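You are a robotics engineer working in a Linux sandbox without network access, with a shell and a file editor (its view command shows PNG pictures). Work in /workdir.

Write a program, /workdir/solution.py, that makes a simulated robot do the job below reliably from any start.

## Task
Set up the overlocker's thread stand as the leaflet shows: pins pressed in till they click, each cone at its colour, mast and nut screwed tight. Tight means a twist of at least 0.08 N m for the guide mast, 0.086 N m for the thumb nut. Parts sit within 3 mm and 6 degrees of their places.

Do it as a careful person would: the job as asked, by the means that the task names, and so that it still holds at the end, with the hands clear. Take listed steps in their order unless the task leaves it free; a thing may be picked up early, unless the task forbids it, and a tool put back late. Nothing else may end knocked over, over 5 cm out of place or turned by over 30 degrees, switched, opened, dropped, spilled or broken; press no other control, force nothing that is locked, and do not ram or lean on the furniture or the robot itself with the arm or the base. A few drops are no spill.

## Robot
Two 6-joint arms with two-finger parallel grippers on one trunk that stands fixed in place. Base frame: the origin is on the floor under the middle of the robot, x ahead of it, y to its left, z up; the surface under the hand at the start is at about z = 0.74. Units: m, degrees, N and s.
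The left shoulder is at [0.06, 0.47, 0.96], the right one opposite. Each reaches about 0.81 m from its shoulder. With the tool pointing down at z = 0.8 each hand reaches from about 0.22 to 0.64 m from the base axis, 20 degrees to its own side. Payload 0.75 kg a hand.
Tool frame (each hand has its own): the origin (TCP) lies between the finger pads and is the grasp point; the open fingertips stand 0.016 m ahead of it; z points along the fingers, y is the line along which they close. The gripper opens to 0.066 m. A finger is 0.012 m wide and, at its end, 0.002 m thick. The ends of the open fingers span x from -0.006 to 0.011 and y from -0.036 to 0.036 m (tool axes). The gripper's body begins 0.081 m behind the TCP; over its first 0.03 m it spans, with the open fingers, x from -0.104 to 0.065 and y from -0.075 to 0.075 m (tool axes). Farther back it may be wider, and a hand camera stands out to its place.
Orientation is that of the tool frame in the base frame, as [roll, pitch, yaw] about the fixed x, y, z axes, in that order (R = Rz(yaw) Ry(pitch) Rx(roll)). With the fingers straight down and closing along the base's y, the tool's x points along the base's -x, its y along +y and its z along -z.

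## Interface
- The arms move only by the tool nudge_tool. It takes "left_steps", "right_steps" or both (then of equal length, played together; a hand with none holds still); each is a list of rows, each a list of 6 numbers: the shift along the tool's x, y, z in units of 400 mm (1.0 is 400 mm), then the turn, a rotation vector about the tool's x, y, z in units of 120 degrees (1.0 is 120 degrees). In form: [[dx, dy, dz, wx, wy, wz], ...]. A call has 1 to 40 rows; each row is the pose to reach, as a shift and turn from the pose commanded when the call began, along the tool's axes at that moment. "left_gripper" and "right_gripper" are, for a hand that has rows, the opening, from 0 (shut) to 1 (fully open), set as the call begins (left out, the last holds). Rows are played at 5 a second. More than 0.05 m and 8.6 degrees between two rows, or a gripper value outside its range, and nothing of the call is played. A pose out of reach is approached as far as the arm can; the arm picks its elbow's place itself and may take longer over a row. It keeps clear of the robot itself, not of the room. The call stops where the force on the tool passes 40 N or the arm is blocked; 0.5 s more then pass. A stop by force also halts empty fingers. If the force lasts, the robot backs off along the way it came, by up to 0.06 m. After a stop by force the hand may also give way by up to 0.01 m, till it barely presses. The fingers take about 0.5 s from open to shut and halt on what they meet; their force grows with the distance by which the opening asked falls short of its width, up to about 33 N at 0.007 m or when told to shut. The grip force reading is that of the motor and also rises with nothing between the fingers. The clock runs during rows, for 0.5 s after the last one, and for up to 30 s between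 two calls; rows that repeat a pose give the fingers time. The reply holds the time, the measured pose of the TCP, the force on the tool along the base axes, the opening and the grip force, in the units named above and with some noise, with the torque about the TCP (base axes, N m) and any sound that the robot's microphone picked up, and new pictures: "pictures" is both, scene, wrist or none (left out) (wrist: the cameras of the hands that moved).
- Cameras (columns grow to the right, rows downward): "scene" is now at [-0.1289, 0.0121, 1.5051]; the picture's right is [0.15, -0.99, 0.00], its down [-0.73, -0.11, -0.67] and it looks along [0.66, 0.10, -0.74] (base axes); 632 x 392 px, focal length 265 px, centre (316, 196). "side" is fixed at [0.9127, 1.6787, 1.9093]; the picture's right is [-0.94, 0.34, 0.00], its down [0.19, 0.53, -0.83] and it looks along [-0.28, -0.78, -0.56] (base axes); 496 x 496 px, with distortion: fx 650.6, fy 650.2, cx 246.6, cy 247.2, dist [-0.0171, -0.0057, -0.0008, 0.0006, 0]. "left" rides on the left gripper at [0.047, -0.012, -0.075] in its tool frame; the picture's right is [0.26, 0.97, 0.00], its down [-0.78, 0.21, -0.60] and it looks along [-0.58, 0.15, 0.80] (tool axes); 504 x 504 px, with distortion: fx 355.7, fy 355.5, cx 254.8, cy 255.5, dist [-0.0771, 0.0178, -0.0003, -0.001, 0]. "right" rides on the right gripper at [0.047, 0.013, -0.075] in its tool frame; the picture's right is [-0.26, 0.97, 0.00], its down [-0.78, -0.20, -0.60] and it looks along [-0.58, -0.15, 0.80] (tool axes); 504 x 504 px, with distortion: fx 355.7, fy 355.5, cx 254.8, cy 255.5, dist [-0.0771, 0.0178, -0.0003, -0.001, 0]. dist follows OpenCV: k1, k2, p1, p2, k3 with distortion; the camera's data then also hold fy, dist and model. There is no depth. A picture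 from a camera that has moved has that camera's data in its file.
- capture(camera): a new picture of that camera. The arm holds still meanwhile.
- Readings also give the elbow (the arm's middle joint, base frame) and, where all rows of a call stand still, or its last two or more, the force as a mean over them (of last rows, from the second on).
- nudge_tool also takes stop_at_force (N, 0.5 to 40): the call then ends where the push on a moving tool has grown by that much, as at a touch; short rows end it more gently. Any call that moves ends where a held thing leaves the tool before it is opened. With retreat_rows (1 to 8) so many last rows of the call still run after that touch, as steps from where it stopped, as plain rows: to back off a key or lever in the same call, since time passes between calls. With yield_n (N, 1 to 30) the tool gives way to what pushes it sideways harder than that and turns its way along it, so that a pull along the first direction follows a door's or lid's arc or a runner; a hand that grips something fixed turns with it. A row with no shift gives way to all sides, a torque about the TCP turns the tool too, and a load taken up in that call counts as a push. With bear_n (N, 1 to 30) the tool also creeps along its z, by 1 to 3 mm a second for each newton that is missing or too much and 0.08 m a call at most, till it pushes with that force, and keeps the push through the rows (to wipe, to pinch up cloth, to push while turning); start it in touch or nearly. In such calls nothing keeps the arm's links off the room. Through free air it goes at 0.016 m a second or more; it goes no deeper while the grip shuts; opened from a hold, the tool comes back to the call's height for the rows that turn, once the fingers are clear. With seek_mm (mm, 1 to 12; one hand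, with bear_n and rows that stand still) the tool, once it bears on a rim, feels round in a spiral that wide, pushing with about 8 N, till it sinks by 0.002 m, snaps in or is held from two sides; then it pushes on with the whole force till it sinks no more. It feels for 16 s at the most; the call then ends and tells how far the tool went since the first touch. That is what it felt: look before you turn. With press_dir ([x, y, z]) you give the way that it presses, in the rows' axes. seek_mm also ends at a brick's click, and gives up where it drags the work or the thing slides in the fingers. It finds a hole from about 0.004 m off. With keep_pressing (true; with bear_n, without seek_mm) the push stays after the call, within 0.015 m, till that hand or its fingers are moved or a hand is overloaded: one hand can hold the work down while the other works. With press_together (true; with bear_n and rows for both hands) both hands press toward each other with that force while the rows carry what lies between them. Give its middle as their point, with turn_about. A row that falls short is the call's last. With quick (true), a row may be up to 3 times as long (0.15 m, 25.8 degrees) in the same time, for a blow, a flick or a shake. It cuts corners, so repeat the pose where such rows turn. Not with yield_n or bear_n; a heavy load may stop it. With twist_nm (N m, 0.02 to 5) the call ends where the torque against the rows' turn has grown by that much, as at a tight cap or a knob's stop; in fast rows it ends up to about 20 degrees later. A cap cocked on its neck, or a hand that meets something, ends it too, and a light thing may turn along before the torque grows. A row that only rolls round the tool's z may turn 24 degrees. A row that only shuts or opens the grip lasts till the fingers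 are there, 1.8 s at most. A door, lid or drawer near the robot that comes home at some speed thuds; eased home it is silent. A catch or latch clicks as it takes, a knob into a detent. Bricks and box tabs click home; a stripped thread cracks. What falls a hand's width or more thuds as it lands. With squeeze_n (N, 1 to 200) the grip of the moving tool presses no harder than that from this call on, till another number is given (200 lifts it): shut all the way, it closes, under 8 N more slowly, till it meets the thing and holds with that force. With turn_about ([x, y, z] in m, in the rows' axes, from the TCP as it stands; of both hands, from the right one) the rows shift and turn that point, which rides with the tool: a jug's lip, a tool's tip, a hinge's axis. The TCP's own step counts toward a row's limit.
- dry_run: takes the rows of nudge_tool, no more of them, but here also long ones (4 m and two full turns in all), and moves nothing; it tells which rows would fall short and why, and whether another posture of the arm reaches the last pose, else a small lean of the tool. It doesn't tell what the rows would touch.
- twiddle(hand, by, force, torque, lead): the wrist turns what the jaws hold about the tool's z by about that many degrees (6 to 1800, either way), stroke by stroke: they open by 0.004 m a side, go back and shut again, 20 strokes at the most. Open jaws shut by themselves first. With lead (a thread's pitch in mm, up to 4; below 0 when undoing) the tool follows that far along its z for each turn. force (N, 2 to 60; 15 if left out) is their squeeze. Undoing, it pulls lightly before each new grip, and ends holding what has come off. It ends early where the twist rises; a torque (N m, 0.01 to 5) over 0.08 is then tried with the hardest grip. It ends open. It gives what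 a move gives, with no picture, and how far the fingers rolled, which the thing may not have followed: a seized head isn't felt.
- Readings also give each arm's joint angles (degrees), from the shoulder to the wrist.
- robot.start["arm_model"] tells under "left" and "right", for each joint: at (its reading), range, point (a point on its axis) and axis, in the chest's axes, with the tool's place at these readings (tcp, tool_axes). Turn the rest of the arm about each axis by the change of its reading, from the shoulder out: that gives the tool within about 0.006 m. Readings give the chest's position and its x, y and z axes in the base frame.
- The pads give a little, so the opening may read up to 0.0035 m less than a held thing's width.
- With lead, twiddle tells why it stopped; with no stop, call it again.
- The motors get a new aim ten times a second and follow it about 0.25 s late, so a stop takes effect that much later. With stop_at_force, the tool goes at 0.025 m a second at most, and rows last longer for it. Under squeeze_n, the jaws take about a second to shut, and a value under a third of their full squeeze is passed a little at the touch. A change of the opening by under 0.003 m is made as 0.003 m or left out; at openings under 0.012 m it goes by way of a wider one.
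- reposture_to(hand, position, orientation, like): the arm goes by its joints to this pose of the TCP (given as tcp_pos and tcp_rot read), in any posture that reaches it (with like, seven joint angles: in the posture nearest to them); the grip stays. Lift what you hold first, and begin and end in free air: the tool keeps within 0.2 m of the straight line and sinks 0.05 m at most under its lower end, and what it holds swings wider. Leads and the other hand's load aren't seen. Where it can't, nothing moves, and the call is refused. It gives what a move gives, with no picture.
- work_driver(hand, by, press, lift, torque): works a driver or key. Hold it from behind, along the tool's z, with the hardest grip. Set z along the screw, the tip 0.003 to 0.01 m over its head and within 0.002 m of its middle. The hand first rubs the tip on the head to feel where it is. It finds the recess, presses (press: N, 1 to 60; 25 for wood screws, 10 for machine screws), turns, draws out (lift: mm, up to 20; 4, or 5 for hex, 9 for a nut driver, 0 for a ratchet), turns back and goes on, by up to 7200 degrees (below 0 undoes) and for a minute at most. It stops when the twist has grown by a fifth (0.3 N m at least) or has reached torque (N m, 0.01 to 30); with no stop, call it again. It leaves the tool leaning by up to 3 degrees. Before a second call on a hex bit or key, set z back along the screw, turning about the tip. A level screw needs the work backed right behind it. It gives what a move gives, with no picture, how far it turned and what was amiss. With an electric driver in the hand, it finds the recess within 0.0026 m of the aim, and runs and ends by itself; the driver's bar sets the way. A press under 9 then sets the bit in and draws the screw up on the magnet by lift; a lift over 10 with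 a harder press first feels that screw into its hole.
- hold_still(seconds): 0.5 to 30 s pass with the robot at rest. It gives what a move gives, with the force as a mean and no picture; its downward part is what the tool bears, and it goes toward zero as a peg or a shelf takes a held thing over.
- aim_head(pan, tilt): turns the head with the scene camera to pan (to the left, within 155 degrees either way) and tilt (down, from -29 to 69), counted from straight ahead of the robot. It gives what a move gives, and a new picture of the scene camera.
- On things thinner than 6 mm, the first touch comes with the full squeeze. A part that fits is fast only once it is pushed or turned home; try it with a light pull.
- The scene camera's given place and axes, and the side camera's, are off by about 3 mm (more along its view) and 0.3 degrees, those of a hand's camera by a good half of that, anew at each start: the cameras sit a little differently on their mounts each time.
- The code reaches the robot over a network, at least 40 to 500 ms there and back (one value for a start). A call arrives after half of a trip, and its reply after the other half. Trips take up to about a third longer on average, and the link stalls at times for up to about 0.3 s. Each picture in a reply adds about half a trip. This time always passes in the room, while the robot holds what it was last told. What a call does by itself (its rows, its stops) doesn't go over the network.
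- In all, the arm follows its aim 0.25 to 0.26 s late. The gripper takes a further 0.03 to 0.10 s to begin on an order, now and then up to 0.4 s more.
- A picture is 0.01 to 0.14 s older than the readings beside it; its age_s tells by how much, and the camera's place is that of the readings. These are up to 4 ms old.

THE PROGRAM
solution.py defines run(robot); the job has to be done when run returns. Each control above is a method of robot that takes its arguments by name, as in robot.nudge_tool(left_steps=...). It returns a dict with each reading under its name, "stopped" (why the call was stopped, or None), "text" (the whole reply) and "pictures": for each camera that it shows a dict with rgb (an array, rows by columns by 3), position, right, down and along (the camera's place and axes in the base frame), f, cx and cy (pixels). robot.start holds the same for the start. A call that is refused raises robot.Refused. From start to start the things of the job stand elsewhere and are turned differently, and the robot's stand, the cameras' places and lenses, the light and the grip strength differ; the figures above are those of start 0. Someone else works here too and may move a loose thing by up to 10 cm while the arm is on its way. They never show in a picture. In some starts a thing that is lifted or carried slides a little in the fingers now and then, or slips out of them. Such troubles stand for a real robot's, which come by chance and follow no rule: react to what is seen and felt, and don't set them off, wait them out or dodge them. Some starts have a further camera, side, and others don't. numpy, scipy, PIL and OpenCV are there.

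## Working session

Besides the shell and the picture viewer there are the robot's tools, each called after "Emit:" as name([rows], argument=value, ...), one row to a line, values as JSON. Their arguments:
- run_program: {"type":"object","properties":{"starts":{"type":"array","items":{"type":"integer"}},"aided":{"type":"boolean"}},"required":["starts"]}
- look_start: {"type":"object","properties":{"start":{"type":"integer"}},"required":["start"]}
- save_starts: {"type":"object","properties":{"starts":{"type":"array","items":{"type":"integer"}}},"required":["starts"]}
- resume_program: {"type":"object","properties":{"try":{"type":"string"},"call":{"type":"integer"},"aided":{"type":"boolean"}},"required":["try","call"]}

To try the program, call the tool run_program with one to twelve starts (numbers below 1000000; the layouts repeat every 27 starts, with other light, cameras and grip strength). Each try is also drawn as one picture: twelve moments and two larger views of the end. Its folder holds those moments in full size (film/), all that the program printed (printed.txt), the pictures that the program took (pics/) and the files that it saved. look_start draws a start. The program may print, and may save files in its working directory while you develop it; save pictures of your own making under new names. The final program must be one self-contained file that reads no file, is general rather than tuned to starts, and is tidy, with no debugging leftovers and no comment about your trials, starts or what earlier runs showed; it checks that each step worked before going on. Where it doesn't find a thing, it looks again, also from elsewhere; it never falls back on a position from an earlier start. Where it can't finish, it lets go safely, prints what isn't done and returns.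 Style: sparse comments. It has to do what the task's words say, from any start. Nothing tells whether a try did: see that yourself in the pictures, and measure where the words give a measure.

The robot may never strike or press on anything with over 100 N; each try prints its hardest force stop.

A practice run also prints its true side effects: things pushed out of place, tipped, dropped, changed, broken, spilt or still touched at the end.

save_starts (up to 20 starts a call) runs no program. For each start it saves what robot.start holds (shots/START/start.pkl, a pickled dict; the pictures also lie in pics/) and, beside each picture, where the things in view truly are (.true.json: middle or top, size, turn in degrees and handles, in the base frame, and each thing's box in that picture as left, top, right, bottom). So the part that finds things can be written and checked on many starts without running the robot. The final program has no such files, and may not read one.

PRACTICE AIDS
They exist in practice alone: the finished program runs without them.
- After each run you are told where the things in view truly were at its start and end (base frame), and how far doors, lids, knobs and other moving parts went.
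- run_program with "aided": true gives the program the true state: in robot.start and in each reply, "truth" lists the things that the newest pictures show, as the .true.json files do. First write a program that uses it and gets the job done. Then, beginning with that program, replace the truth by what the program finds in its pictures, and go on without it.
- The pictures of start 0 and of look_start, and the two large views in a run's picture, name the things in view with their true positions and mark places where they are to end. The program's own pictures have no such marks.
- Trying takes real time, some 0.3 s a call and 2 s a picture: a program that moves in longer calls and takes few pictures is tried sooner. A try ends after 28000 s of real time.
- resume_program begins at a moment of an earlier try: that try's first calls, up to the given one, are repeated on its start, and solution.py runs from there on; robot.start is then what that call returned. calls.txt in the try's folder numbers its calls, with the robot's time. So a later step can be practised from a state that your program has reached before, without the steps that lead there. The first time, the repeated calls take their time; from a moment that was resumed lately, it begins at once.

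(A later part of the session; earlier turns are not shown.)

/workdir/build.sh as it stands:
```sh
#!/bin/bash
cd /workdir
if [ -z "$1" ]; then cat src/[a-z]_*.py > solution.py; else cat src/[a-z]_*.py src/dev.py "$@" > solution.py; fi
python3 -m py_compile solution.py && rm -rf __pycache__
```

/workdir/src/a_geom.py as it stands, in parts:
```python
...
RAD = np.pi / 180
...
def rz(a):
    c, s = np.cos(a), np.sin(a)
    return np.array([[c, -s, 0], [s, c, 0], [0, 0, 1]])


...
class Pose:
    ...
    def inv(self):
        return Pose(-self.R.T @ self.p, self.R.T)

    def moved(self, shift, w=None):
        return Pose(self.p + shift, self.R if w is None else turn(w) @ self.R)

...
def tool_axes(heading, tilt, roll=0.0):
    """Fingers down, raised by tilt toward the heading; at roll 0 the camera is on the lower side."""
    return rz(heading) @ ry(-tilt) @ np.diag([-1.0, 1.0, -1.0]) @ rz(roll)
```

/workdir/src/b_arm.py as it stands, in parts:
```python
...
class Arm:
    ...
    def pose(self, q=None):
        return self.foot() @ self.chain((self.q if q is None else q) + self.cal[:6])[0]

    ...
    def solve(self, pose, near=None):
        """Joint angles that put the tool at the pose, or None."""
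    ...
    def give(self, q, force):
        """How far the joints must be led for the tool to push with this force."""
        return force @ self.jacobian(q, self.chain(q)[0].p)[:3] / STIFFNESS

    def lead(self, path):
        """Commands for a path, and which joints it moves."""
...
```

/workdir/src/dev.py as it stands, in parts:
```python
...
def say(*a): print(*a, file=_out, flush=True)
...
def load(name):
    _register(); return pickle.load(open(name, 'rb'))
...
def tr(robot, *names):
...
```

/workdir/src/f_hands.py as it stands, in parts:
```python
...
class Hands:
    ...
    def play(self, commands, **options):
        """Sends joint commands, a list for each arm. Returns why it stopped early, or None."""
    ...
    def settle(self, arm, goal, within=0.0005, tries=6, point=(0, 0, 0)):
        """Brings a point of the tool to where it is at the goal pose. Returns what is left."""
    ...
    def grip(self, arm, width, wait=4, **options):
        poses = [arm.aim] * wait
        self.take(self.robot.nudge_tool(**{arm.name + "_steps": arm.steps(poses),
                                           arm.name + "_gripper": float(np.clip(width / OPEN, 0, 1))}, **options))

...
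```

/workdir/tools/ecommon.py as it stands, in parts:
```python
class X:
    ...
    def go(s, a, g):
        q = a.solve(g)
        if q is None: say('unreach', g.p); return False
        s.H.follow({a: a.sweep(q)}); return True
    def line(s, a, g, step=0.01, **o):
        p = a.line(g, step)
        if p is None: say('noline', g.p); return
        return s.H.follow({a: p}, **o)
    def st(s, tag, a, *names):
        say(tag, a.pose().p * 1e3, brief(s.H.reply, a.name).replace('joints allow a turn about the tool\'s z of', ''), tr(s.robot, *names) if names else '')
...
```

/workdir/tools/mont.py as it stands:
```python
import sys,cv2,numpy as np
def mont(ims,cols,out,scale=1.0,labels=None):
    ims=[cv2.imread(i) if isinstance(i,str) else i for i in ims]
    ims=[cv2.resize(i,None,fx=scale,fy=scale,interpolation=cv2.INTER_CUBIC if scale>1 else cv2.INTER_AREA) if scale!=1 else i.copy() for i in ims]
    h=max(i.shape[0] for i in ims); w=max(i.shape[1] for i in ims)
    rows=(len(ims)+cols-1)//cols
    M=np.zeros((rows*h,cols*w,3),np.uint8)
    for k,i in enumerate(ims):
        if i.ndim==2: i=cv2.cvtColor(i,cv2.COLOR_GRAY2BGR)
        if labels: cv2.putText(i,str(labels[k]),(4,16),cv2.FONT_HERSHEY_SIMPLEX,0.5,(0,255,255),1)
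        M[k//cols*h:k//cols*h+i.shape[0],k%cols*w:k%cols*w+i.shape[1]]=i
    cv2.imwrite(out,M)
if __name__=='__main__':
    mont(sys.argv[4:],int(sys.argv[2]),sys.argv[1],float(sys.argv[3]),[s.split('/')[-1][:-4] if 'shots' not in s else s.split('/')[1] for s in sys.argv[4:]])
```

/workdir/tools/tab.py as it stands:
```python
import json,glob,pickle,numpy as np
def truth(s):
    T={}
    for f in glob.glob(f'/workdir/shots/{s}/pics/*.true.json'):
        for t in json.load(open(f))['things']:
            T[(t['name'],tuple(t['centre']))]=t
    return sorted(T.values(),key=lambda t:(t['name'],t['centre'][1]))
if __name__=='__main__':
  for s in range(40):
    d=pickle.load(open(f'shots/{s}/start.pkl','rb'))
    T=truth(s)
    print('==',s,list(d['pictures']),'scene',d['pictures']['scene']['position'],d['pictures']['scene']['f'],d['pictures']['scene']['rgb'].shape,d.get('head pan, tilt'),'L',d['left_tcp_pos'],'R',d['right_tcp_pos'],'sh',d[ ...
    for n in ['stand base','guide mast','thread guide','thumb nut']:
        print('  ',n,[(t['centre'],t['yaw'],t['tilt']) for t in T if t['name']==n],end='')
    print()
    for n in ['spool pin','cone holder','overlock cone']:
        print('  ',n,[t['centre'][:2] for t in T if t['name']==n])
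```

```bash
cd /workdir; cat src/c_view.py src/d_parts.py src/f_hands.py src/dev.py
```

```text
# ---------------------------------------------------------------- pictures

class View:
    """A picture, with the pose of its camera worked out from the arm's current calibration."""

    def __init__(self, picture, arm=None):
        self.rgb = picture["rgb"]
        self.K = np.array([[picture["f"], 0, picture["cx"]], [0, picture.get("fy", picture["f"]), picture["cy"]], [0, 0, 1]])
        self.dist = np.array(picture.get("dist", np.zeros(5)), float)
        self.arm = arm
        self.pose = camera_pose(picture)
        self.maps = {}
        if arm:
            self.q, self.opening = arm.q.copy(), arm.opening
            self.update()

    def update(self):
        self.pose = self.arm.camera(self.q)

    def project(self, points):
        c = (np.asarray(points, float) - self.pose.p) @ self.pose.R
        xy = np.clip(c[..., :2] / np.maximum(c[..., 2:], 1e-3), -1.5, 1.5)
        x, y = xy[..., 0], xy[..., 1]
        r2 = x * x + y * y
        k1, k2, p1, p2, k3 = self.dist
        g = 1 + r2 * (k1 + r2 * (k2 + r2 * k3))
        u = x * g + 2 * p1 * x * y + p2 * (r2 + 2 * x * x)
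        v = y * g + p1 * (r2 + 2 * y * y) + 2 * p2 * x * y
        return np.stack([self.K[0, 0] * u + self.K[0, 2], self.K[1, 1] * v + self.K[1, 2]], -1)

    def rays(self, pixels):
        pixels = np.asarray(pixels, float)
        xy = cv2.undistortPoints(pixels.reshape(-1, 1, 2), self.K, self.dist).reshape(pixels.shape)
        return unit(np.concatenate([xy, np.ones_like(xy[..., :1])], -1) @ self.pose.R.T)

    def on_level(self, pixels, z):
        d = self.rays(pixels)
        return self.pose.p + d * ((z - self.pose.p[2]) / np.minimum(d[..., 2], -1e-3))[..., None]

    def map(self, kind):
        if kind not in self.maps:
            self.maps[kind] = np.ascontiguousarray(MAPS[kind](self), np.float32)
        return self.maps[kind]

    def sample(self, kind, pixels):
        grid = pixels.reshape(-1, 2).astype(np.float32)
        n = len(grid)
        grid = np.resize(grid, (n // 1024 + 1, 1024, 2))
        image = self.map(kind)
        out = cv2.remap(image, grid, None, cv2.INTER_LINEAR, borderValue=0)
        return out.reshape(grid.shape[0] * 1024, -1)[:n].reshape(pixels.shape[:-1] + image.shape[2:])


def free_map(view):
    """1 where the picture is not covered by the hand's own fingers."""
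    free = np.ones(view.rgb.shape[:2], np.uint8)
    free[[0, 1, -2, -1]] = free[:, [0, 1, -2, -1]] = 0
    return free


MAPS = {
    "free": free_map,
    "rgb": lambda v: cv2.GaussianBlur(v.rgb.astype(np.float32), (0, 0), 0.6),
    "white": lambda v: v.map("rgb").min(2),
}


def segment(a, b, n):
    """Points and tangents of an edge. Seen from the camera, the thing lies to the tangent's left."""
    a, b = np.array(a, float), np.array(b, float)
    return np.hstack([a + ((np.arange(n) + 0.5) / n)[:, None] * (b - a), np.tile(unit(b - a), (n, 1))])


def circle(centre, radius, n, way=1):
    a = (np.arange(n) + 0.5) * 2 * np.pi / n
    out = np.c_[np.cos(a), np.sin(a), np.zeros(n)]
    return np.hstack([centre + radius * out, way * cross(UP, out)])


def find_edges(view, kind, pose, edges, reach):
    """Looks across each edge of a model for the step in the map: pixels, inward normals, strengths."""
    points = pose(edges[:, :3])
    u = view.project(points)
    t = unit(view.project(points + edges[:, 3:] @ pose.R.T * 1e-4) - u)
    n = np.c_[t[:, 1], -t[:, 0]]
    s = np.arange(-reach - 1, reach + 1.1, 0.5)
    line = u[:, None] + s[:, None] * n[:, None]
    level = sum(view.sample(kind, line + k * t[:, None]) for k in (-1, 0, 1)) / 3
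    free = view.sample("free", line) > 0.99
    step, s = level[:, 4:] - level[:, :-4], s[2:-2]
    step = (norm(step) if step.ndim == 3 else step) * (free[:, 4:] & free[:, :-4])
    peak = (step[:, 1:-1] >= step[:, :-2]) & (step[:, 1:-1] > step[:, 2:]) & (step[:, :-2] * step[:, 2:] != 0)
    k = np.argmax(peak * step[:, 1:-1] * np.exp(-0.8 * (s[1:-1] / reach) ** 2), 1) + 1
    i = np.arange(len(k))
    a, b, c = step[i, k - 1], step[i, k], step[i, k + 1]
    offset = s[k] + 0.5 * np.clip(0.5 * (a - c) / np.minimum(a - 2 * b + c, -1e-6), -1, 1)
    ground = level[i, k + 2]
    ground = (norm(ground) if ground.ndim == 2 else np.abs(ground)) + 15
    return u + n * offset[:, None], n, np.maximum(b, 0) * peak[i, k - 1] / ground, free[:, len(s) // 2 + 2]


class Fit:
    """Fits a thing's pose to the edges in some views. Spread is the prior's, in shift and turn."""

    def __init__(self, model, views, pose, spread, reaches=(8, 4, 2.5), faint=0.06):
        prior, spread = pose, np.maximum(spread, 1e-6)
        for reach in reaches:
            found = []
            for view in views:
                for kind, edges in model(pose.inv()(view.pose.p)):
                    pixels, normals, strength, shown = find_edges(view, kind, pose, edges, reach)
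                    found.append((view, edges[shown, :3], pixels[shown], normals[shown], strength[shown]))
            trust = np.concatenate([np.clip(f[4] / faint - 1, 0, 1) for f in found])
            for scale in (reach / 2, reach / 3, reach / 4, reach / 5):
                miss, J = self.misses(found, pose)
                scale = max(scale, 0.6)
                w = trust / (1 + (miss / scale) ** 2) ** 2
                self.info = J.T @ (J * w[:, None])
                pull = (2 * scale / spread) ** 2
                d = np.linalg.solve(self.info + np.diag(pull), pull * pose.to(prior) - J.T @ (w * miss))
                pose = pose.moved(d[:3], d[3:])
        miss = self.misses(found, pose)[0]
        good = (np.abs(miss) < 1) & (trust > 0.3)
        self.pose, self.count, self.share = pose, int(good.sum()), good.sum() / max(len(good), 1)
        self.rms = np.sqrt((miss[good] ** 2).sum() / max(self.count, 1))
        self.doubt = np.sqrt(np.diag(np.linalg.inv(self.info + np.diag(1 / spread ** 2))))

    @staticmethod
    def misses(found, pose):
        misses, rows = [], []
        for view, local, pixels, normals, _ in found:
            points = pose(local)
            u = view.project(points[None] + np.vstack([np.zeros(3), np.eye(3) * 1e-5])[:, None])
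            along = (u * normals).sum(-1)
            slope = (along[1:] - along[0]).T / 1e-5
            misses.append(along[0] - (pixels * normals).sum(-1))
            rows.append(np.hstack([slope, cross(points - pose.p, slope)]))
        return np.concatenate(misses), np.vstack(rows)


# ---------------------------------------------------------------- the parts, each with its origin under its middle

COLOURS = ("yellow", "green", "red", "blue")
BASE_TOP = 0.018
HOLES = np.array([[x, -0.016, BASE_TOP] for x in (-0.108, -0.036, 0.036, 0.108)])
STUD = np.array([0.0, 0.042, BASE_TOP])


def base_edges(inner):
    z = BASE_TOP
    edges = [segment((0.15, -0.06, z), (0.15, 0.06, z), 24), segment((0.15, 0.06, z), (-0.15, 0.06, z), 56),
             segment((-0.15, 0.06, z), (-0.15, -0.06, z), 24)]
    for a, b in np.r_[-0.15, np.c_[HOLES[:, 0] - 0.016, HOLES[:, 0] + 0.016].ravel(), 0.15].reshape(-1, 2):
        edges.append(segment((a + 0.002, -0.06, z), (b - 0.002, -0.06, z), 7))
    for hole in HOLES if inner else ():
        a, b = hole[0] - 0.016, hole[0] + 0.016
        edges += [circle(hole, 0.0043, 14, -1), segment((a, -0.059, z), (a, -0.049, z), 4),
                  segment((a + 0.001, -0.048, z), (b - 0.001, -0.048, z), 8), segment((b, -0.049, z), (b, -0.059, z), 4)]
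    return np.vstack(edges)


BASE_RIM, BASE_EDGES = base_edges(False), base_edges(True)


def base_rim(eye):
    return [("white", BASE_RIM)]


def base_model(eye):
    return [("white", BASE_EDGES)]


def fit_base_freely(view, guess):
    """The base's pose in all six directions, as an uncalibrated camera sees it."""
    spread = np.r_[[0.03] * 3, [0.06] * 3]
    rough = Fit(base_rim, [view], guess, spread, (30, 20, 12, 8))
    return Fit(base_model, [view], rough.pose, spread, (8, 5, 3, 2.5))


def calibrate(arms, sightings, bases):
    """Fits both arms' errors and the base's places to sightings (view, place, base in the camera, information)."""
    prior = 1 / np.r_[CAL_SPREAD, CAL_SPREAD, [0.05, 0.05, 0.3] * len(bases)] ** 2
    floor = np.diag(np.r_[[0.0002] * 3, [0.04 * RAD] * 3] ** 2)
    for round_ in range(8):
        state = np.r_[arms[0].cal, arms[1].cal, np.zeros(3 * len(bases))]
        H, g, misses = np.diag(prior), -prior * state, []
        for view, place, relative, info in sightings:
            view.update()
            seen = view.pose @ relative
            Jc = view.arm.camera_jacobian(view.q)
            Jc[:3] += cross(Jc[3:].T, seen.p - view.pose.p).T
            J = np.zeros((6, len(prior)))
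            k = 18 * arms.index(view.arm)
            J[:, k:k + 18] = Jc
            J[[0, 1, 5], 36 + 3 * place + np.arange(3)] = -1
            miss = seen.to(bases[place])
            W = np.linalg.inv(0.3 ** 2 * np.linalg.inv(info + np.eye(6)) + floor)
            misses.append(miss @ W @ miss / 6)
            W /= 1 + (misses[-1] / 4 if round_ > 2 else 0)
            H += J.T @ W @ J
            g += J.T @ W @ miss
        d = np.linalg.solve(H, g)
        arms[0].cal, arms[1].cal = arms[0].cal + d[:18], arms[1].cal + d[18:36]
        bases = [b.moved(np.r_[e[:2], 0], UP * e[2]) for b, e in zip(bases, d[36:].reshape(-1, 3))]
    return bases, np.array(misses)


# ---------------------------------------------------------------- moving

class Hands:
    """Plays motions and keeps the arms' state up to date."""

    def __init__(self, robot):
        self.robot = robot
        self.left, self.right = self.arms = [Arm(name, robot.start) for name in ("left", "right")]
        self.reply = robot.start

    def other(self, arm):
        return self.left if arm is self.right else self.right

    def take(self, reply):
        self.reply = reply
        for arm in self.arms:
            arm.read(reply)
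        return reply

    def play(self, commands, **options):
        """Sends joint commands, a list for each arm. Returns why it stopped early, or None."""
        poses = {arm: arm.rows(c) for arm, c in commands.items()}
        n = max(map(len, poses.values()))
        poses = {arm: p + p[-1:] * (n - len(p)) for arm, p in poses.items()}
        for k in range(0, n, 40):
            steps = {arm.name + "_steps": arm.steps(p[k:k + 40]) for arm, p in poses.items()}
            reply = self.take(self.robot.nudge_tool(**steps, **options))
            for arm, p in poses.items():
                arm.aim = p[k:k + 40][-1]
                if reply["stopped"]:
                    arm.lose_aim()
            if reply["stopped"]:
                return reply["stopped"]
        return None

    def follow(self, paths, learn=True, rest=3, **options):
        """Runs joint paths with sag and friction allowed for."""
        led = {arm: arm.lead(path) for arm, path in paths.items()}
        stopped = self.play({arm: c + c[-1:] * rest for arm, (c, _) in led.items()}, **options)
        if learn and not stopped:
            for arm, path in paths.items():
                arm.learn(path[-1], led[arm][1])
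        return stopped

    def settle(self, arm, goal, within=0.0005, tries=6, point=(0, 0, 0)):
        """Brings a point of the tool to where it is at the goal pose. Returns what is left."""
        for k in range(tries + 1):
            now = arm.pose()
            miss = norm(now(point) - goal(point))
            if k == tries or miss < within and norm(now.to(goal)[3:]) < 0.7 * RAD:
                return miss
            q = arm.solve(goal, arm.q)
            if q is None:
                raise Trouble("a place is out of reach")
            self.follow({arm: [q]})

    def grip(self, arm, width, wait=4, **options):
        poses = [arm.aim] * wait
        self.take(self.robot.nudge_tool(**{arm.name + "_steps": arm.steps(poses),
                                           arm.name + "_gripper": float(np.clip(width / OPEN, 0, 1))}, **options))

    def look(self, arm):
        return View(self.robot.capture(camera=arm.name)["pictures"][arm.name], arm)

    def regain_aim(self, arm, q):
        """Goes to the joint angles by an absolute command, so that the commanded pose is known again."""
        pose = arm.chain(q)[0]
        self.take(self.robot.reposture_to(hand=arm.name, position=pose.p.tolist(), like=np.insert(q / RAD, 2, 0).tolist(),
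                                          orientation=Rotation.from_matrix(pose.R).as_euler("xyz", degrees=True).tolist()))
        arm.aim, arm.unsure = pose, False
        arm.bias[0] = 0


import pickle, os, time, traceback
np.set_printoptions(suppress=True, linewidth=200, precision=2)
class Rec:
    def __init__(s, robot):
        s._r = robot; s.start = robot.start; s.Refused = robot.Refused; s.log = []; s.n = 0
        s.log.append(dict(call='start', kw={}, reply=robot.start))
    def __getattr__(s, name):
        f = getattr(s._r, name)
        def g(**kw):
            r = f(**kw); s.n += 1
            s.log.append(dict(call=name, kw=kw, reply=r))
            return r
        return g
    def save(s):
        pickle.dump(s.log, open('log.pkl', 'wb'))
_out = open('out.txt', 'w')
def say(*a): print(*a, file=_out, flush=True)
def truth_of(reply, name): return [t for t in reply['truth'] if t['name'] == name]
import sys, types
def _register():
    m = sys.modules.get('sol') or types.ModuleType('sol'); sys.modules['sol'] = m
    for k, v in list(globals().items()):
        if isinstance(v, (type, types.FunctionType)) and v.__module__ in (__name__, 'sol'):
            v.__module__ = 'sol'; setattr(m, k, v)
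def dump(obj, name):
    _register(); pickle.dump(obj, open(name, 'wb'))
def load(name):
    _register(); return pickle.load(open(name, 'rb'))
View.__getstate__ = lambda s: dict(s.__dict__, maps={})
Hands.__getstate__ = lambda s: dict(s.__dict__, robot=None)
def tr(robot, *names):
    out = {}
    for cam in ('scene', 'side'):
        try: r = robot.capture(camera=cam)
        except Exception: continue
        for t in r['truth']:
            if not names or t['name'] in names: out[(t['name'], tuple(t['centre']))] = (t['name'], t['centre'], t['yaw'], t['tilt'])
        if len(names) == 1 and out: break
    return list(out.values())
def brief(r, n):
    return f"t={r['clock']} F={r[n+'_contact_force']} M={r[n+'_moment']} op={r[n+'_opening']} gf={r[n+'_grasp_force']} stop={r['stopped']} " + ' | '.join(l for l in r['text'].split('\n') if not l.startswith(('left_', 'right_', 'clock', 'chest', 'head')))
def run(robot):
    robot = Rec(robot)
    try: main(robot)
    except Exception: say(traceback.format_exc()); print('EXC')
    robot.save()
```

```bash
cd /workdir; cat tools/ecommon.py tools/off.py
```

```text
class X:
    def __init__(s, robot, ck):
        s.H, s.base = load('/workdir/runs/' + ck)[:2]; s.H.robot = s.robot = robot
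    def go(s, a, g):
        q = a.solve(g)
        if q is None: say('unreach', g.p); return False
        s.H.follow({a: a.sweep(q)}); return True
    def line(s, a, g, step=0.01, **o):
        p = a.line(g, step)
        if p is None: say('noline', g.p); return
        return s.H.follow({a: p}, **o)
    def st(s, tag, a, *names):
        say(tag, a.pose().p * 1e3, brief(s.H.reply, a.name).replace('joints allow a turn about the tool\'s z of', ''), tr(s.robot, *names) if names else '')
    def haul(s, a, goal, step=0.012, names=(), extra=2):
        start = a.pose(); n = int(norm(goal.p - start.p) / step) + 1; bias = -a.lag(a.q, 0)
        for k in list(range(1, n + 1)) + [n] * extra:
            q = a.solve(start.toward(goal, k / n), a.q)
            stop = s.H.play({a: [q + bias] * 3})
            miss = q - a.q; bias = bias + 0.8 * miss
            s.st(f'  haul miss {(start.toward(goal, k / n).p - a.pose().p) * 1e3} bias {bias / RAD}', a, *names)
            if stop: break
        s.H.play({a: [a.q - a.lag(a.q, 0)] * 2})
def cal_views(arm, base, n, rng):
    C = []
    while len(C) < 150:
        c = base.p + np.r_[rng.uniform(-.03, .03, 2), .02]
        g = arm.aimed(c, arm.heading(c) + rng.uniform(-.7, .7), rng.uniform(-10, 55) * RAD, rng.uniform(.3, .5), rng.uniform(-1.6, 1.6))
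        q = arm.solve(g)
        if q is None or g.p[2] < 1.01 or g.p[2] > 1.15 or q[4] < .3 or abs(q[3]) > 1.5 or g.p[1] * arm.side < 0.1: continue
        C.append((q, arm.camera_jacobian(q) * np.r_[[1 / .0005] * 3, [1 / .0015] * 3][:, None]))
    P = np.diag(CAL_SPREAD ** 2); out = []
    for k in range(n):
        q, J = max(C, key=lambda c: np.linalg.slogdet(np.eye(6) + c[1] @ P @ c[1].T)[1])
        P = np.linalg.inv(np.linalg.inv(P) + J.T @ J); out.append(q)
    return sorted(out, key=lambda q: q[5])
def devcal(H, robot):
    B = truth_of(robot.start, 'stand base')[0]
    base = flat(*B['centre'][:2], B['yaw'] * RAD)
    rng = np.random.default_rng(0)
    for a in H.arms:
        H.regain_aim(a, a.solve(Pose([0.3, 0.35 * a.side, 1.08], tool_axes(0, 0))))
    Q = {a: cal_views(a, base, 5, rng) for a in H.arms}
    S = []
    for k in range(5):
        H.follow({a: a.sweep(Q[a][k]) for a in H.arms})
        for a in H.arms:
            v = H.look(a); f = fit_base_freely(v, base)
            if f.count > 100: S.append((v, 0, v.pose.inv() @ f.pose, f.info))
            say(a.name, f.count, round(f.share, 2), round(f.rms, 2), a.q / RAD)
        if S: (base,), m = calibrate(H.arms, S, [base])
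    say(m, base.p * 1e3, base.yaw / RAD)
    for a in H.arms: say(a.cal[:6] / RAD, a.cal[6:9] * 1e3, a.cal[9:12] / RAD, a.cal[12:15] * 1e3, a.cal[15:] / RAD)
    return base, S
def tt(robot, cam, name):
    r = robot.capture(camera=cam); return [(t['centre'], t['foot_top_z'], t['tilt'], t['yaw']) for t in truth_of(r, name)]
def roll_rows(deg, step=20):
    n = int(abs(deg) / step + .999)
    return [[0, 0, 0, 0, 0, deg * k / n / 120] for k in range(1, n + 1)]
def side(a, p, tilt, dh=0, off=0.0025, roll=0):
    R = tool_axes(a.heading(p) + dh * RAD, tilt * RAD, roll * RAD); return Pose(np.array(p) - R @ [off, 0, 0], R)
def xpick(x, a, G, wide, back=0.05, **o):
    x.go(a, G.moved(-G.axis * back + UP * 0.03)); x.H.grip(a, wide); x.line(a, G.moved(-G.axis * back), 0.02); x.snap('pre', a)
    x.line(a, G); x.H.settle(a, G, 0.0008, 3); x.snap('at', a); x.H.grip(a, 0, 6, **o); x.snap('grip', a); x.st('grip', a)
def snap(x, tag, *arms):
    x.V.append((tag, [x.H.look(a) for a in arms], [(t['name'], t['centre'], t['yaw'], t['tilt']) for t in x.robot.log[-1]['reply']['truth']]))
X.snap = snap; X.V = []
def xinsert(x, a, G, depth, name, cam):
    offs = [(0, 0), (.001, 0), (-.001, 0), (0, .001), (0, -.001), (.0015, .0015), (-.0015, .0015), (-.0015, -.0015), (.0015, -.0015)]
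    for o in offs:
        g = G.moved([*o, 0]); x.line(a, g.moved(UP * (depth + .006))); x.H.settle(a, g.moved(UP * (depth + .004)), .0006, 3)
        if o == (0, 0): x.snap('hover', *x.H.arms)
        x.line(a, g, 0.003, learn=False); x.st(f'try {o} {(a.pose().p - g.p) * 1e3}', a); say('    ', [t for t in tt(x.robot, cam, name) if norm(np.array(t[0][:2]) - g.p[:2]) < .07])
        if a.pose().p[2] < g.p[2] + depth - .004: return True
def ckpt(x, name, off): dump((x.H, x.base), name + '.pkl'); dump(x.V, 'V.pkl'); say('CHECKPOINT', name, x.robot.n + off)
"""offline: from off import * gives the program's names"""
import glob,os,sys,pickle
sys.path.insert(0,'/workdir/tools')
os.makedirs('/tmp/off',exist_ok=True); _c=os.getcwd(); os.chdir('/tmp/off')
for _f in sorted(glob.glob('/workdir/src/[a-z]_*.py'))+['/workdir/src/dev.py']:
    exec(compile(open(_f).read(),_f,'exec'))
os.chdir(_c); _out=sys.stdout
from mont import mont
from tab import truth
def use(*fs):
    for f in fs: exec(compile(open(f).read(),f,'exec'),globals())
    return globals()
class Replay:
    class Refused(Exception): pass
    def __init__(s,run): s.L=pickle.load(open(f'/workdir/runs/{run}/log.pkl','rb')); s.start=s.L[0]['reply']; s.n=0
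    def __getattr__(s,name):
        def g(**kw):
            s.n+=1; assert s.L[s.n]['call']==name,(s.n,name,s.L[s.n]['call']); return s.L[s.n]['reply']
        return g
def grid(v,o,ex,ey,nx,ny,res,major=0.01):
    """rectified view on a plane with a grid; centre at o"""
    gx,gy=np.meshgrid(np.arange(-nx,nx)*res,-np.arange(-ny,ny)*res)
    u=v.project(np.array(o)+gx[...,None]*ex+gy[...,None]*ey).astype(np.float32)
    im=cv2.remap(v.rgb[:,:,::-1],u[...,0],u[...,1],cv2.INTER_CUBIC)
    m=int(round(major/res))
    im[ny%m::m,::4]=(255,160,0); im[::4,nx%m::m]=(255,160,0); im[ny,::2]=(0,255,0); im[::2,nx]=(0,255,0)
    return im
def overlay(v,model,pose,scale=2,im=None,col=(255,0,255)):
    if im is None: im=cv2.resize(v.rgb[:,:,::-1],None,fx=scale,fy=scale,interpolation=cv2.INTER_CUBIC)
    for kind,e in model(pose.inv()(v.pose.p)):
        for u in v.project(pose(e[:,:3])): cv2.circle(im,tuple(np.round((u+.5)*scale-.5).astype(int).tolist()),1,col,-1)
    return im
def gam(im,g=.55): return (255*(im/255.)**g).astype(np.uint8)
def elev(v,p,nx,ny,res,major=.01):
    d=unit(np.r_[(np.array(p)-v.pose.p)[:2],0]); return grid(v,p,cross(d,UP),UP,nx,ny,res,major)
```

View /workdir/start0/pics/000_scene.png

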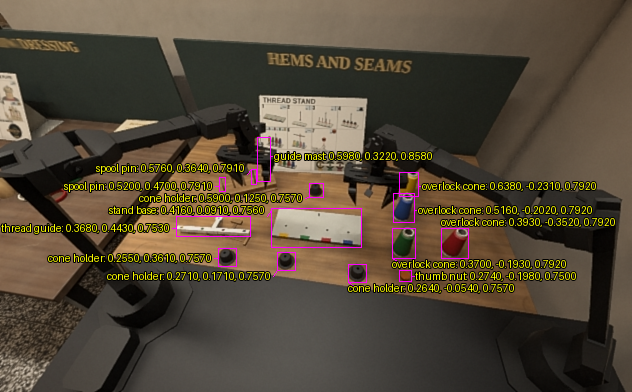

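View /workdir/v/lay.png

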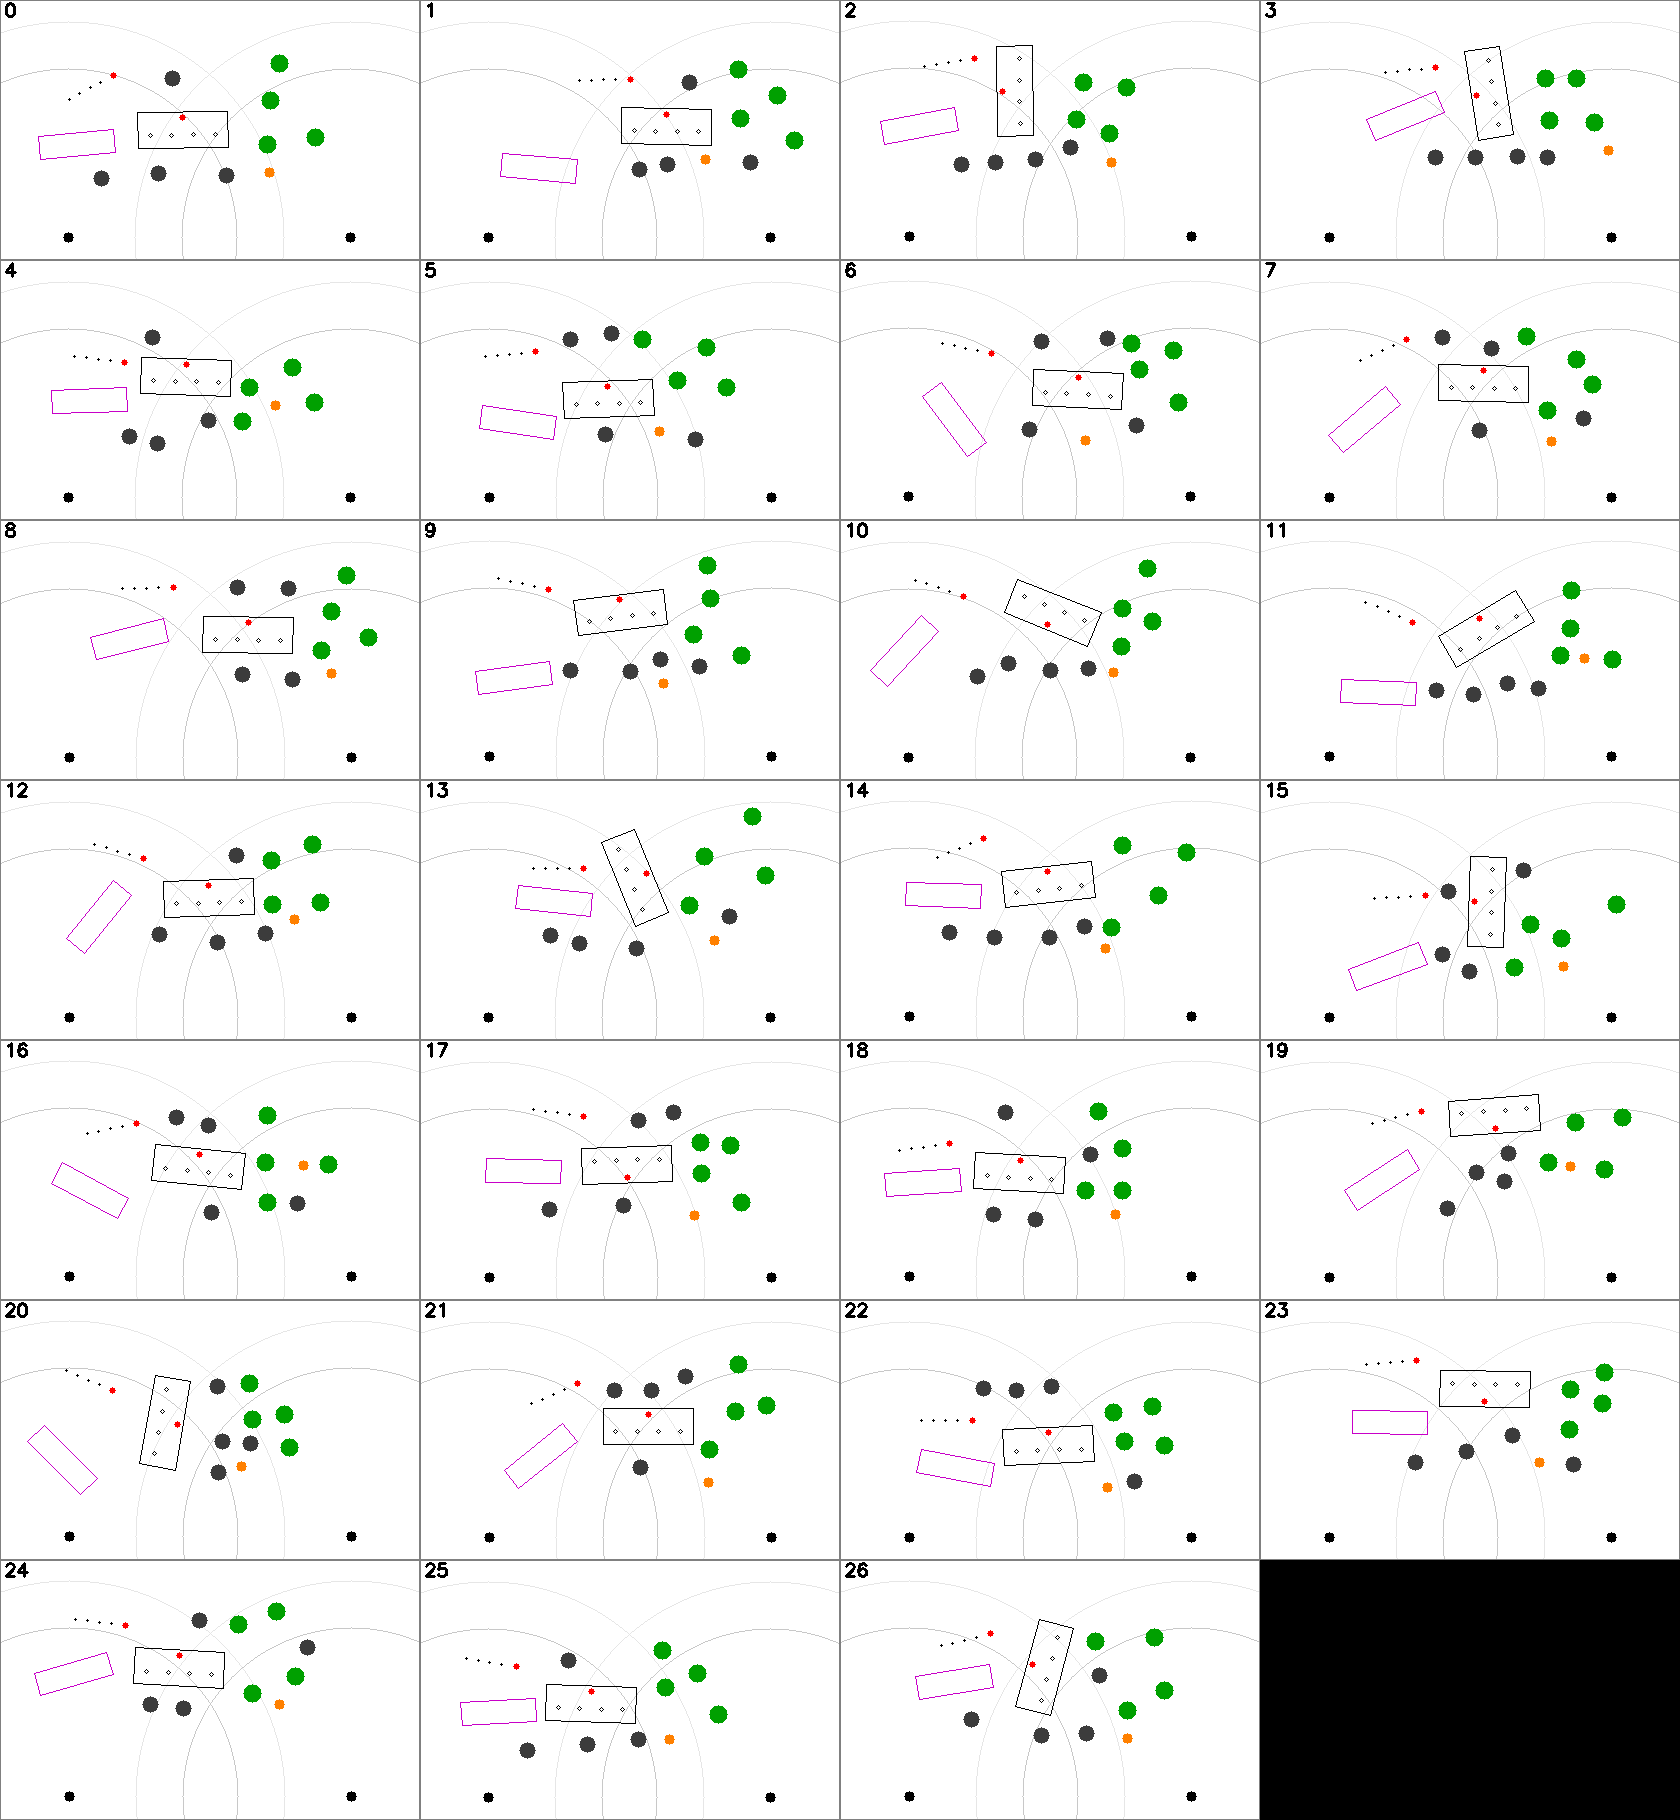

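```bash
cd /workdir; ls v | head -100; ls shots/0 shots/0/pics; cat shots/0/pics/*scene*.true.json | python3 -c "
import json,sys
d=json.load(sys.stdin)
for t in (d if isinstance(d,list) else d['things']): print(t)
"; cat tools/tab.py tools/lay.py tools/mont.py
```

```text
a.png
b.png
calib.pkl
lay.png
shots/0:
pics
start.pkl

shots/0/pics:
000_left.json
000_left.png
000_left.true.json
000_right.json
000_right.png
000_right.true.json
000_scene.json
000_scene.png
000_scene.true.json
000_side.json
000_side.png
000_side.true.json
{'name': 'stand base', 'centre': [0.416, 0.091, 0.756], 'size': [0.3, 0.12, 0.032], 'yaw': -89.0, 'tilt': 0, 'foot_top_z': [0.74, 0.772], 'box': [271, 208, 361, 247]}
{'name': 'cone holder', 'centre': [0.255, 0.361, 0.757], 'size': [0.056, 0.056, 0.034], 'yaw': 75.0, 'tilt': 0, 'foot_top_z': [0.74, 0.774], 'box': [218, 248, 236, 266]}
{'name': 'overlock cone', 'centre': [0.638, -0.231, 0.792], 'size': [0.058, 0.058, 0.105], 'yaw': 67.0, 'tilt': 0, 'foot_top_z': [0.74, 0.845], 'box': [399, 172, 418, 196]}
{'name': 'cone holder', 'centre': [0.59, 0.125, 0.757], 'size': [0.056, 0.056, 0.034], 'yaw': -62.0, 'tilt': 0, 'foot_top_z': [0.74, 0.774], 'box': [309, 183, 323, 197]}
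{'name': 'overlock cone', 'centre': [0.37, -0.193, 0.792], 'size': [0.058, 0.058, 0.105], 'yaw': -140.0, 'tilt': 0, 'foot_top_z': [0.74, 0.845], 'box': [392, 228, 415, 258]}
{'name': 'cone holder', 'centre': [0.271, 0.171, 0.757], 'size': [0.056, 0.056, 0.034], 'yaw': -123.0, 'tilt': 0, 'foot_top_z': [0.74, 0.774], 'box': [277, 252, 295, 270]}
{'name': 'overlock cone', 'centre': [0.393, -0.352, 0.792], 'size': [0.058, 0.058, 0.105], 'yaw': 162.0, 'tilt': 0, 'foot_top_z': [0.74, 0.845], 'box': [441, 228, 468, 258]}
{'name': 'cone holder', 'centre': [0.264, -0.054, 0.757], 'size': [0.056, 0.056, 0.034], 'yaw': 76.0, 'tilt': 0, 'foot_top_z': [0.74, 0.774], 'box': [348, 264, 366, 282]}
{'name': 'overlock cone', 'centre': [0.516, -0.202, 0.792], 'size': [0.058, 0.058, 0.105], 'yaw': 60.0, 'tilt': 0, 'foot_top_z': [0.74, 0.845], 'box': [393, 193, 414, 222]}
{'name': 'thread guide', 'centre': [0.368, 0.443, 0.753], 'size': [0.25, 0.078, 0.012], 'yaw': -85.0, 'tilt': 11, 'foot_top_z': [0.738, 0.768], 'box': [176, 216, 250, 236]}
{'name': 'spool pin', 'centre': [0.52, 0.47, 0.791], 'size': [0.008, 0.008, 0.09], 'yaw': -62.0, 'tilt': 0, 'foot_top_z': [0.746, 0.836], 'box': [219, 177, 225, 191]}
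{'name': 'spool pin', 'centre': [0.539, 0.435, 0.791], 'size': [0.008, 0.008, 0.09], 'yaw': -62.0, 'tilt': 0, 'foot_top_z': [0.746, 0.836]}
{'name': 'spool pin', 'centre': [0.557, 0.399, 0.791], 'size': [0.008, 0.008, 0.09], 'yaw': -62.0, 'tilt': 0, 'foot_top_z': [0.746, 0.836]}
{'name': 'spool pin', 'centre': [0.576, 0.364, 0.791], 'size': [0.008, 0.008, 0.09], 'yaw': -62.0, 'tilt': 0, 'foot_top_z': [0.746, 0.836], 'box': [251, 169, 256, 184]}
{'name': 'guide mast', 'centre': [0.598, 0.322, 0.858], 'size': [0.022, 0.022, 0.224], 'yaw': -62.0, 'tilt': 0, 'foot_top_z': [0.746, 0.97], 'box': [257, 137, 270, 181]}
{'name': 'thumb nut', 'centre': [0.274, -0.198, 0.75], 'size': [0.03, 0.03, 0.02], 'yaw': 167.0, 'tilt': 0, 'foot_top_z': [0.74, 0.76], 'box': [399, 270, 411, 281]}
import json,glob,pickle,numpy as np
def truth(s):
    T={}
    for f in glob.glob(f'/workdir/shots/{s}/pics/*.true.json'):
        for t in json.load(open(f))['things']:
            T[(t['name'],tuple(t['centre']))]=t
    return sorted(T.values(),key=lambda t:(t['name'],t['centre'][1]))
if __name__=='__main__':
  for s in range(40):
    d=pickle.load(open(f'shots/{s}/start.pkl','rb'))
    T=truth(s)
    print('==',s,list(d['pictures']),'scene',d['pictures']['scene']['position'],d['pictures']['scene']['f'],d['pictures']['scene']['rgb'].shape,d.get('head pan, tilt'),'L',d['left_tcp_pos'],'R',d['right_tcp_pos'],'sh',d['arm_model']['left']['point'][1],d['chest position'])
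    for n in ['stand base','guide mast','thread guide','thumb nut']:
        print('  ',n,[(t['centre'],t['yaw'],t['tilt']) for t in T if t['name']==n],end='')
    print()
    for n in ['spool pin','cone holder','overlock cone']:
        print('  ',n,[t['centre'][:2] for t in T if t['name']==n])
import sys; sys.path.insert(0,'tools')
from off import *
ims=[]
for s in range(27):
    T=truth(s); d=pickle.load(open(f'shots/{s}/start.pkl','rb'))
    im=np.full((260,420,3),255,np.uint8)
    f=lambda p:(int(210-p[1]*300),int(255-p[0]*300))
    for side,n in((1,'left'),(-1,'right')):
        sh=np.array(d['arm_model'][n]['point'][1])+d['chest position']
        cv2.circle(im,f(sh),int(.565*300),(200,200,200),1); cv2.circle(im,f(sh),int(.72*300),(230,230,230),1); cv2.circle(im,f(sh),5,(0,0,0),-1)
    for t in T:
        c=t['centre']; n=t['name']
        if n=='stand base':
            P=flat(c[0],c[1],t['yaw']*RAD)
            cv2.polylines(im,[np.array([f(P([a,b,0])) for a,b in((.15,.06),(-.15,.06),(-.15,-.06),(.15,-.06))])],True,(0,0,0))
            cv2.circle(im,f(P(STUD)),3,(0,0,255),-1)
            for h in HOLES: cv2.circle(im,f(P(h)),2,(0,0,0),1)
        elif n=='thread guide':
            P=flat(c[0],c[1],t['yaw']*RAD)
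            cv2.polylines(im,[np.array([f(P([a,b,0])) for a,b in((.125,.039),(-.125,.039),(-.125,-.039),(.125,-.039))])],True,(200,0,200))
        else:
            r,col={'spool pin':(.004,(0,0,0)),'guide mast':(.011,(0,0,255)),'cone holder':(.028,(60,60,60)),'overlock cone':(.029,(0,160,0)),'thumb nut':(.015,(0,128,255))}.get(n,(.01,(255,0,0)))
            cv2.circle(im,f(c),int(r*300+.5),col,-1)
    cv2.putText(im,str(s),(4,16),0,.6,(0,0,0),2); cv2.rectangle(im,(0,0),(419,259),(128,128,128))
    ims.append(im)
mont(ims,4,'v/lay.png')
import sys,cv2,numpy as np
def mont(ims,cols,out,scale=1.0,labels=None):
    ims=[cv2.imread(i) if isinstance(i,str) else i for i in ims]
    ims=[cv2.resize(i,None,fx=scale,fy=scale,interpolation=cv2.INTER_CUBIC if scale>1 else cv2.INTER_AREA) if scale!=1 else i.copy() for i in ims]
    h=max(i.shape[0] for i in ims); w=max(i.shape[1] for i in ims)
    rows=(len(ims)+cols-1)//cols
    M=np.zeros((rows*h,cols*w,3),np.uint8)
    for k,i in enumerate(ims):
        if i.ndim==2: i=cv2.cvtColor(i,cv2.COLOR_GRAY2BGR)
        if labels: cv2.putText(i,str(labels[k]),(4,16),cv2.FONT_HERSHEY_SIMPLEX,0.5,(0,255,255),1)
        M[k//cols*h:k//cols*h+i.shape[0],k%cols*w:k%cols*w+i.shape[1]]=i
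    cv2.imwrite(out,M)
if __name__=='__main__':
    mont(sys.argv[4:],int(sys.argv[2]),sys.argv[1],float(sys.argv[3]),[s.split('/')[-1][:-4] if 'shots' not in s else s.split('/')[1] for s in sys.argv[4:]])
```

```bash
cd /workdir; cat > tools/e16.py <<'EOF'
def main(robot):
    x = X(robot, '019_start0/ck.pkl'); H = x.H; a = H.right; B = x.base
    TIP = np.array([0.0085, 0, 0.0155])
    def tool(Bp, back=0.0, up=0.0):
        R = tool_axes(Bp.yaw + 90 * RAD + 10 * RAD, 30 * RAD)
        return Pose(Bp([0.13, -0.06 - back, 0.008 + up]) - R @ [0.004, 0, 0.0155], R)
    x.go(a, tool(B, 0.015, 0.08)); H.grip(a, 0); x.line(a, tool(B, 0.012)); H.settle(a, tool(B, 0.01), 0.001, 3)
    x.st('ready', a, 'stand base')
    cor = Pose(B([-0.06, 0, 0]))
    bias = np.zeros(6)
    for k in list(range(0, 22)):
        Bk = cor @ Pose(R=rz(k * 3 * RAD)) @ cor.inv() @ B
        g = tool(Bk); q = a.solve(g, a.q)
        if q is None: say('unreach'); break
        c, _ = a.lead([q])
        stop = H.play({a: [c[0] + bias + a.give(q, Bk.R[:, 1] * 6)] * 2})
        bias += 0.5 * (q - a.q)
        say(k, (g.p - a.pose().p) * 1e3, a.force, bias / RAD, stop, (Bk.p * 1e3, Bk.yaw / RAD, tr(robot, 'stand base')) if k % 3 == 0 else '')
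        if stop: break
    x.line(a, a.pose().moved(-a.pose().axis * 0.06)); x.st('end', a, 'stand base')
EOF
./build.sh tools/ecommon.py tools/e16.py
```

```text
(no output)
```

Emit:
resume_program(try="019_start0", call=20, aided=true)

```text
start 0: the program ran to its end; ended at 98 s after 36 calls; force stops 0; side effects: none; picture: runs/021_start0/film.png
truly, at the start (base frame, m): stand base middle [0.416, 0.091, 0.756], turned -89.0 degrees; cone holder middle [0.255, 0.361, 0.757], turned 75.0 degrees; overlock cone middle [0.638, -0.231, 0.792], turned 67.0 degrees; cone holder middle [0.59, 0.125, 0.757], turned -62.0 degrees; overlock cone middle [0.37, -0.193, 0.792], turned -140.0 degrees; cone holder middle [0.271, 0.171, 0.757], turned -123.0 degrees; overlock cone middle [0.393, -0.352, 0.792], turned 162.0 degrees; cone holder middle [0.264, -0.054, 0.757], turned 76.0 degrees; overlock cone middle [0.516, -0.202, 0.792], turned 60.0 degrees; thread guide middle [0.368, 0.443, 0.753], turned -85.0 degrees; spool pin middle [0.52, 0.47, 0.791], turned -62.0 degrees; spool pin middle [0.539, 0.435, 0.791], turned -62.0 degrees; spool pin middle [0.557, 0.399, 0.791], turned -62.0 degrees; spool pin middle [0.576, 0.364, 0.791], turned -62.0 degrees; guide mast middle [0.598, 0.322, 0.858], turned -62.0 degrees; thumb nut middle [0.274, -0.198, 0.75], turned 167.0 degrees
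truly, at the end (base frame, m): stand base middle [0.513, 0.136, 0.756], turned -48.0 degrees; cone holder middle [0.255, 0.361, 0.757], turned 75.0 degrees; overlock cone middle [0.638, -0.231, 0.792], turned 67.0 degrees; cone holder middle [0.615, 0.151, 0.757], turned -63.0 degrees; overlock cone middle [0.37, -0.193, 0.792], turned -140.0 degrees; cone holder middle [0.271, 0.171, 0.757], turned -123.0 degrees; overlock cone middle [0.393, -0.352, 0.792], turned 162.0 degrees; cone holder middle [0.264, -0.054, 0.757], turned 76.0 degrees; overlock cone middle [0.516, -0.202, 0.792], turned 60.0 degrees; thread guide middle [0.368, 0.443, 0.753], turned -85.0 degrees; spool pin middle [0.52, 0.47, 0.791], turned -62.0 degrees; spool pin middle [0.539, 0.435, 0.791], turned -62.0 degrees; spool pin middle [0.557, 0.399, 0.791], turned -62.0 degrees; spool pin middle [0.576, 0.364, 0.791], turned -62.0 degrees; guide mast middle [0.598, 0.322, 0.858], turned -62.0 degrees; thumb nut middle [0.274, -0.198, 0.75], turned 167.0 degrees
```

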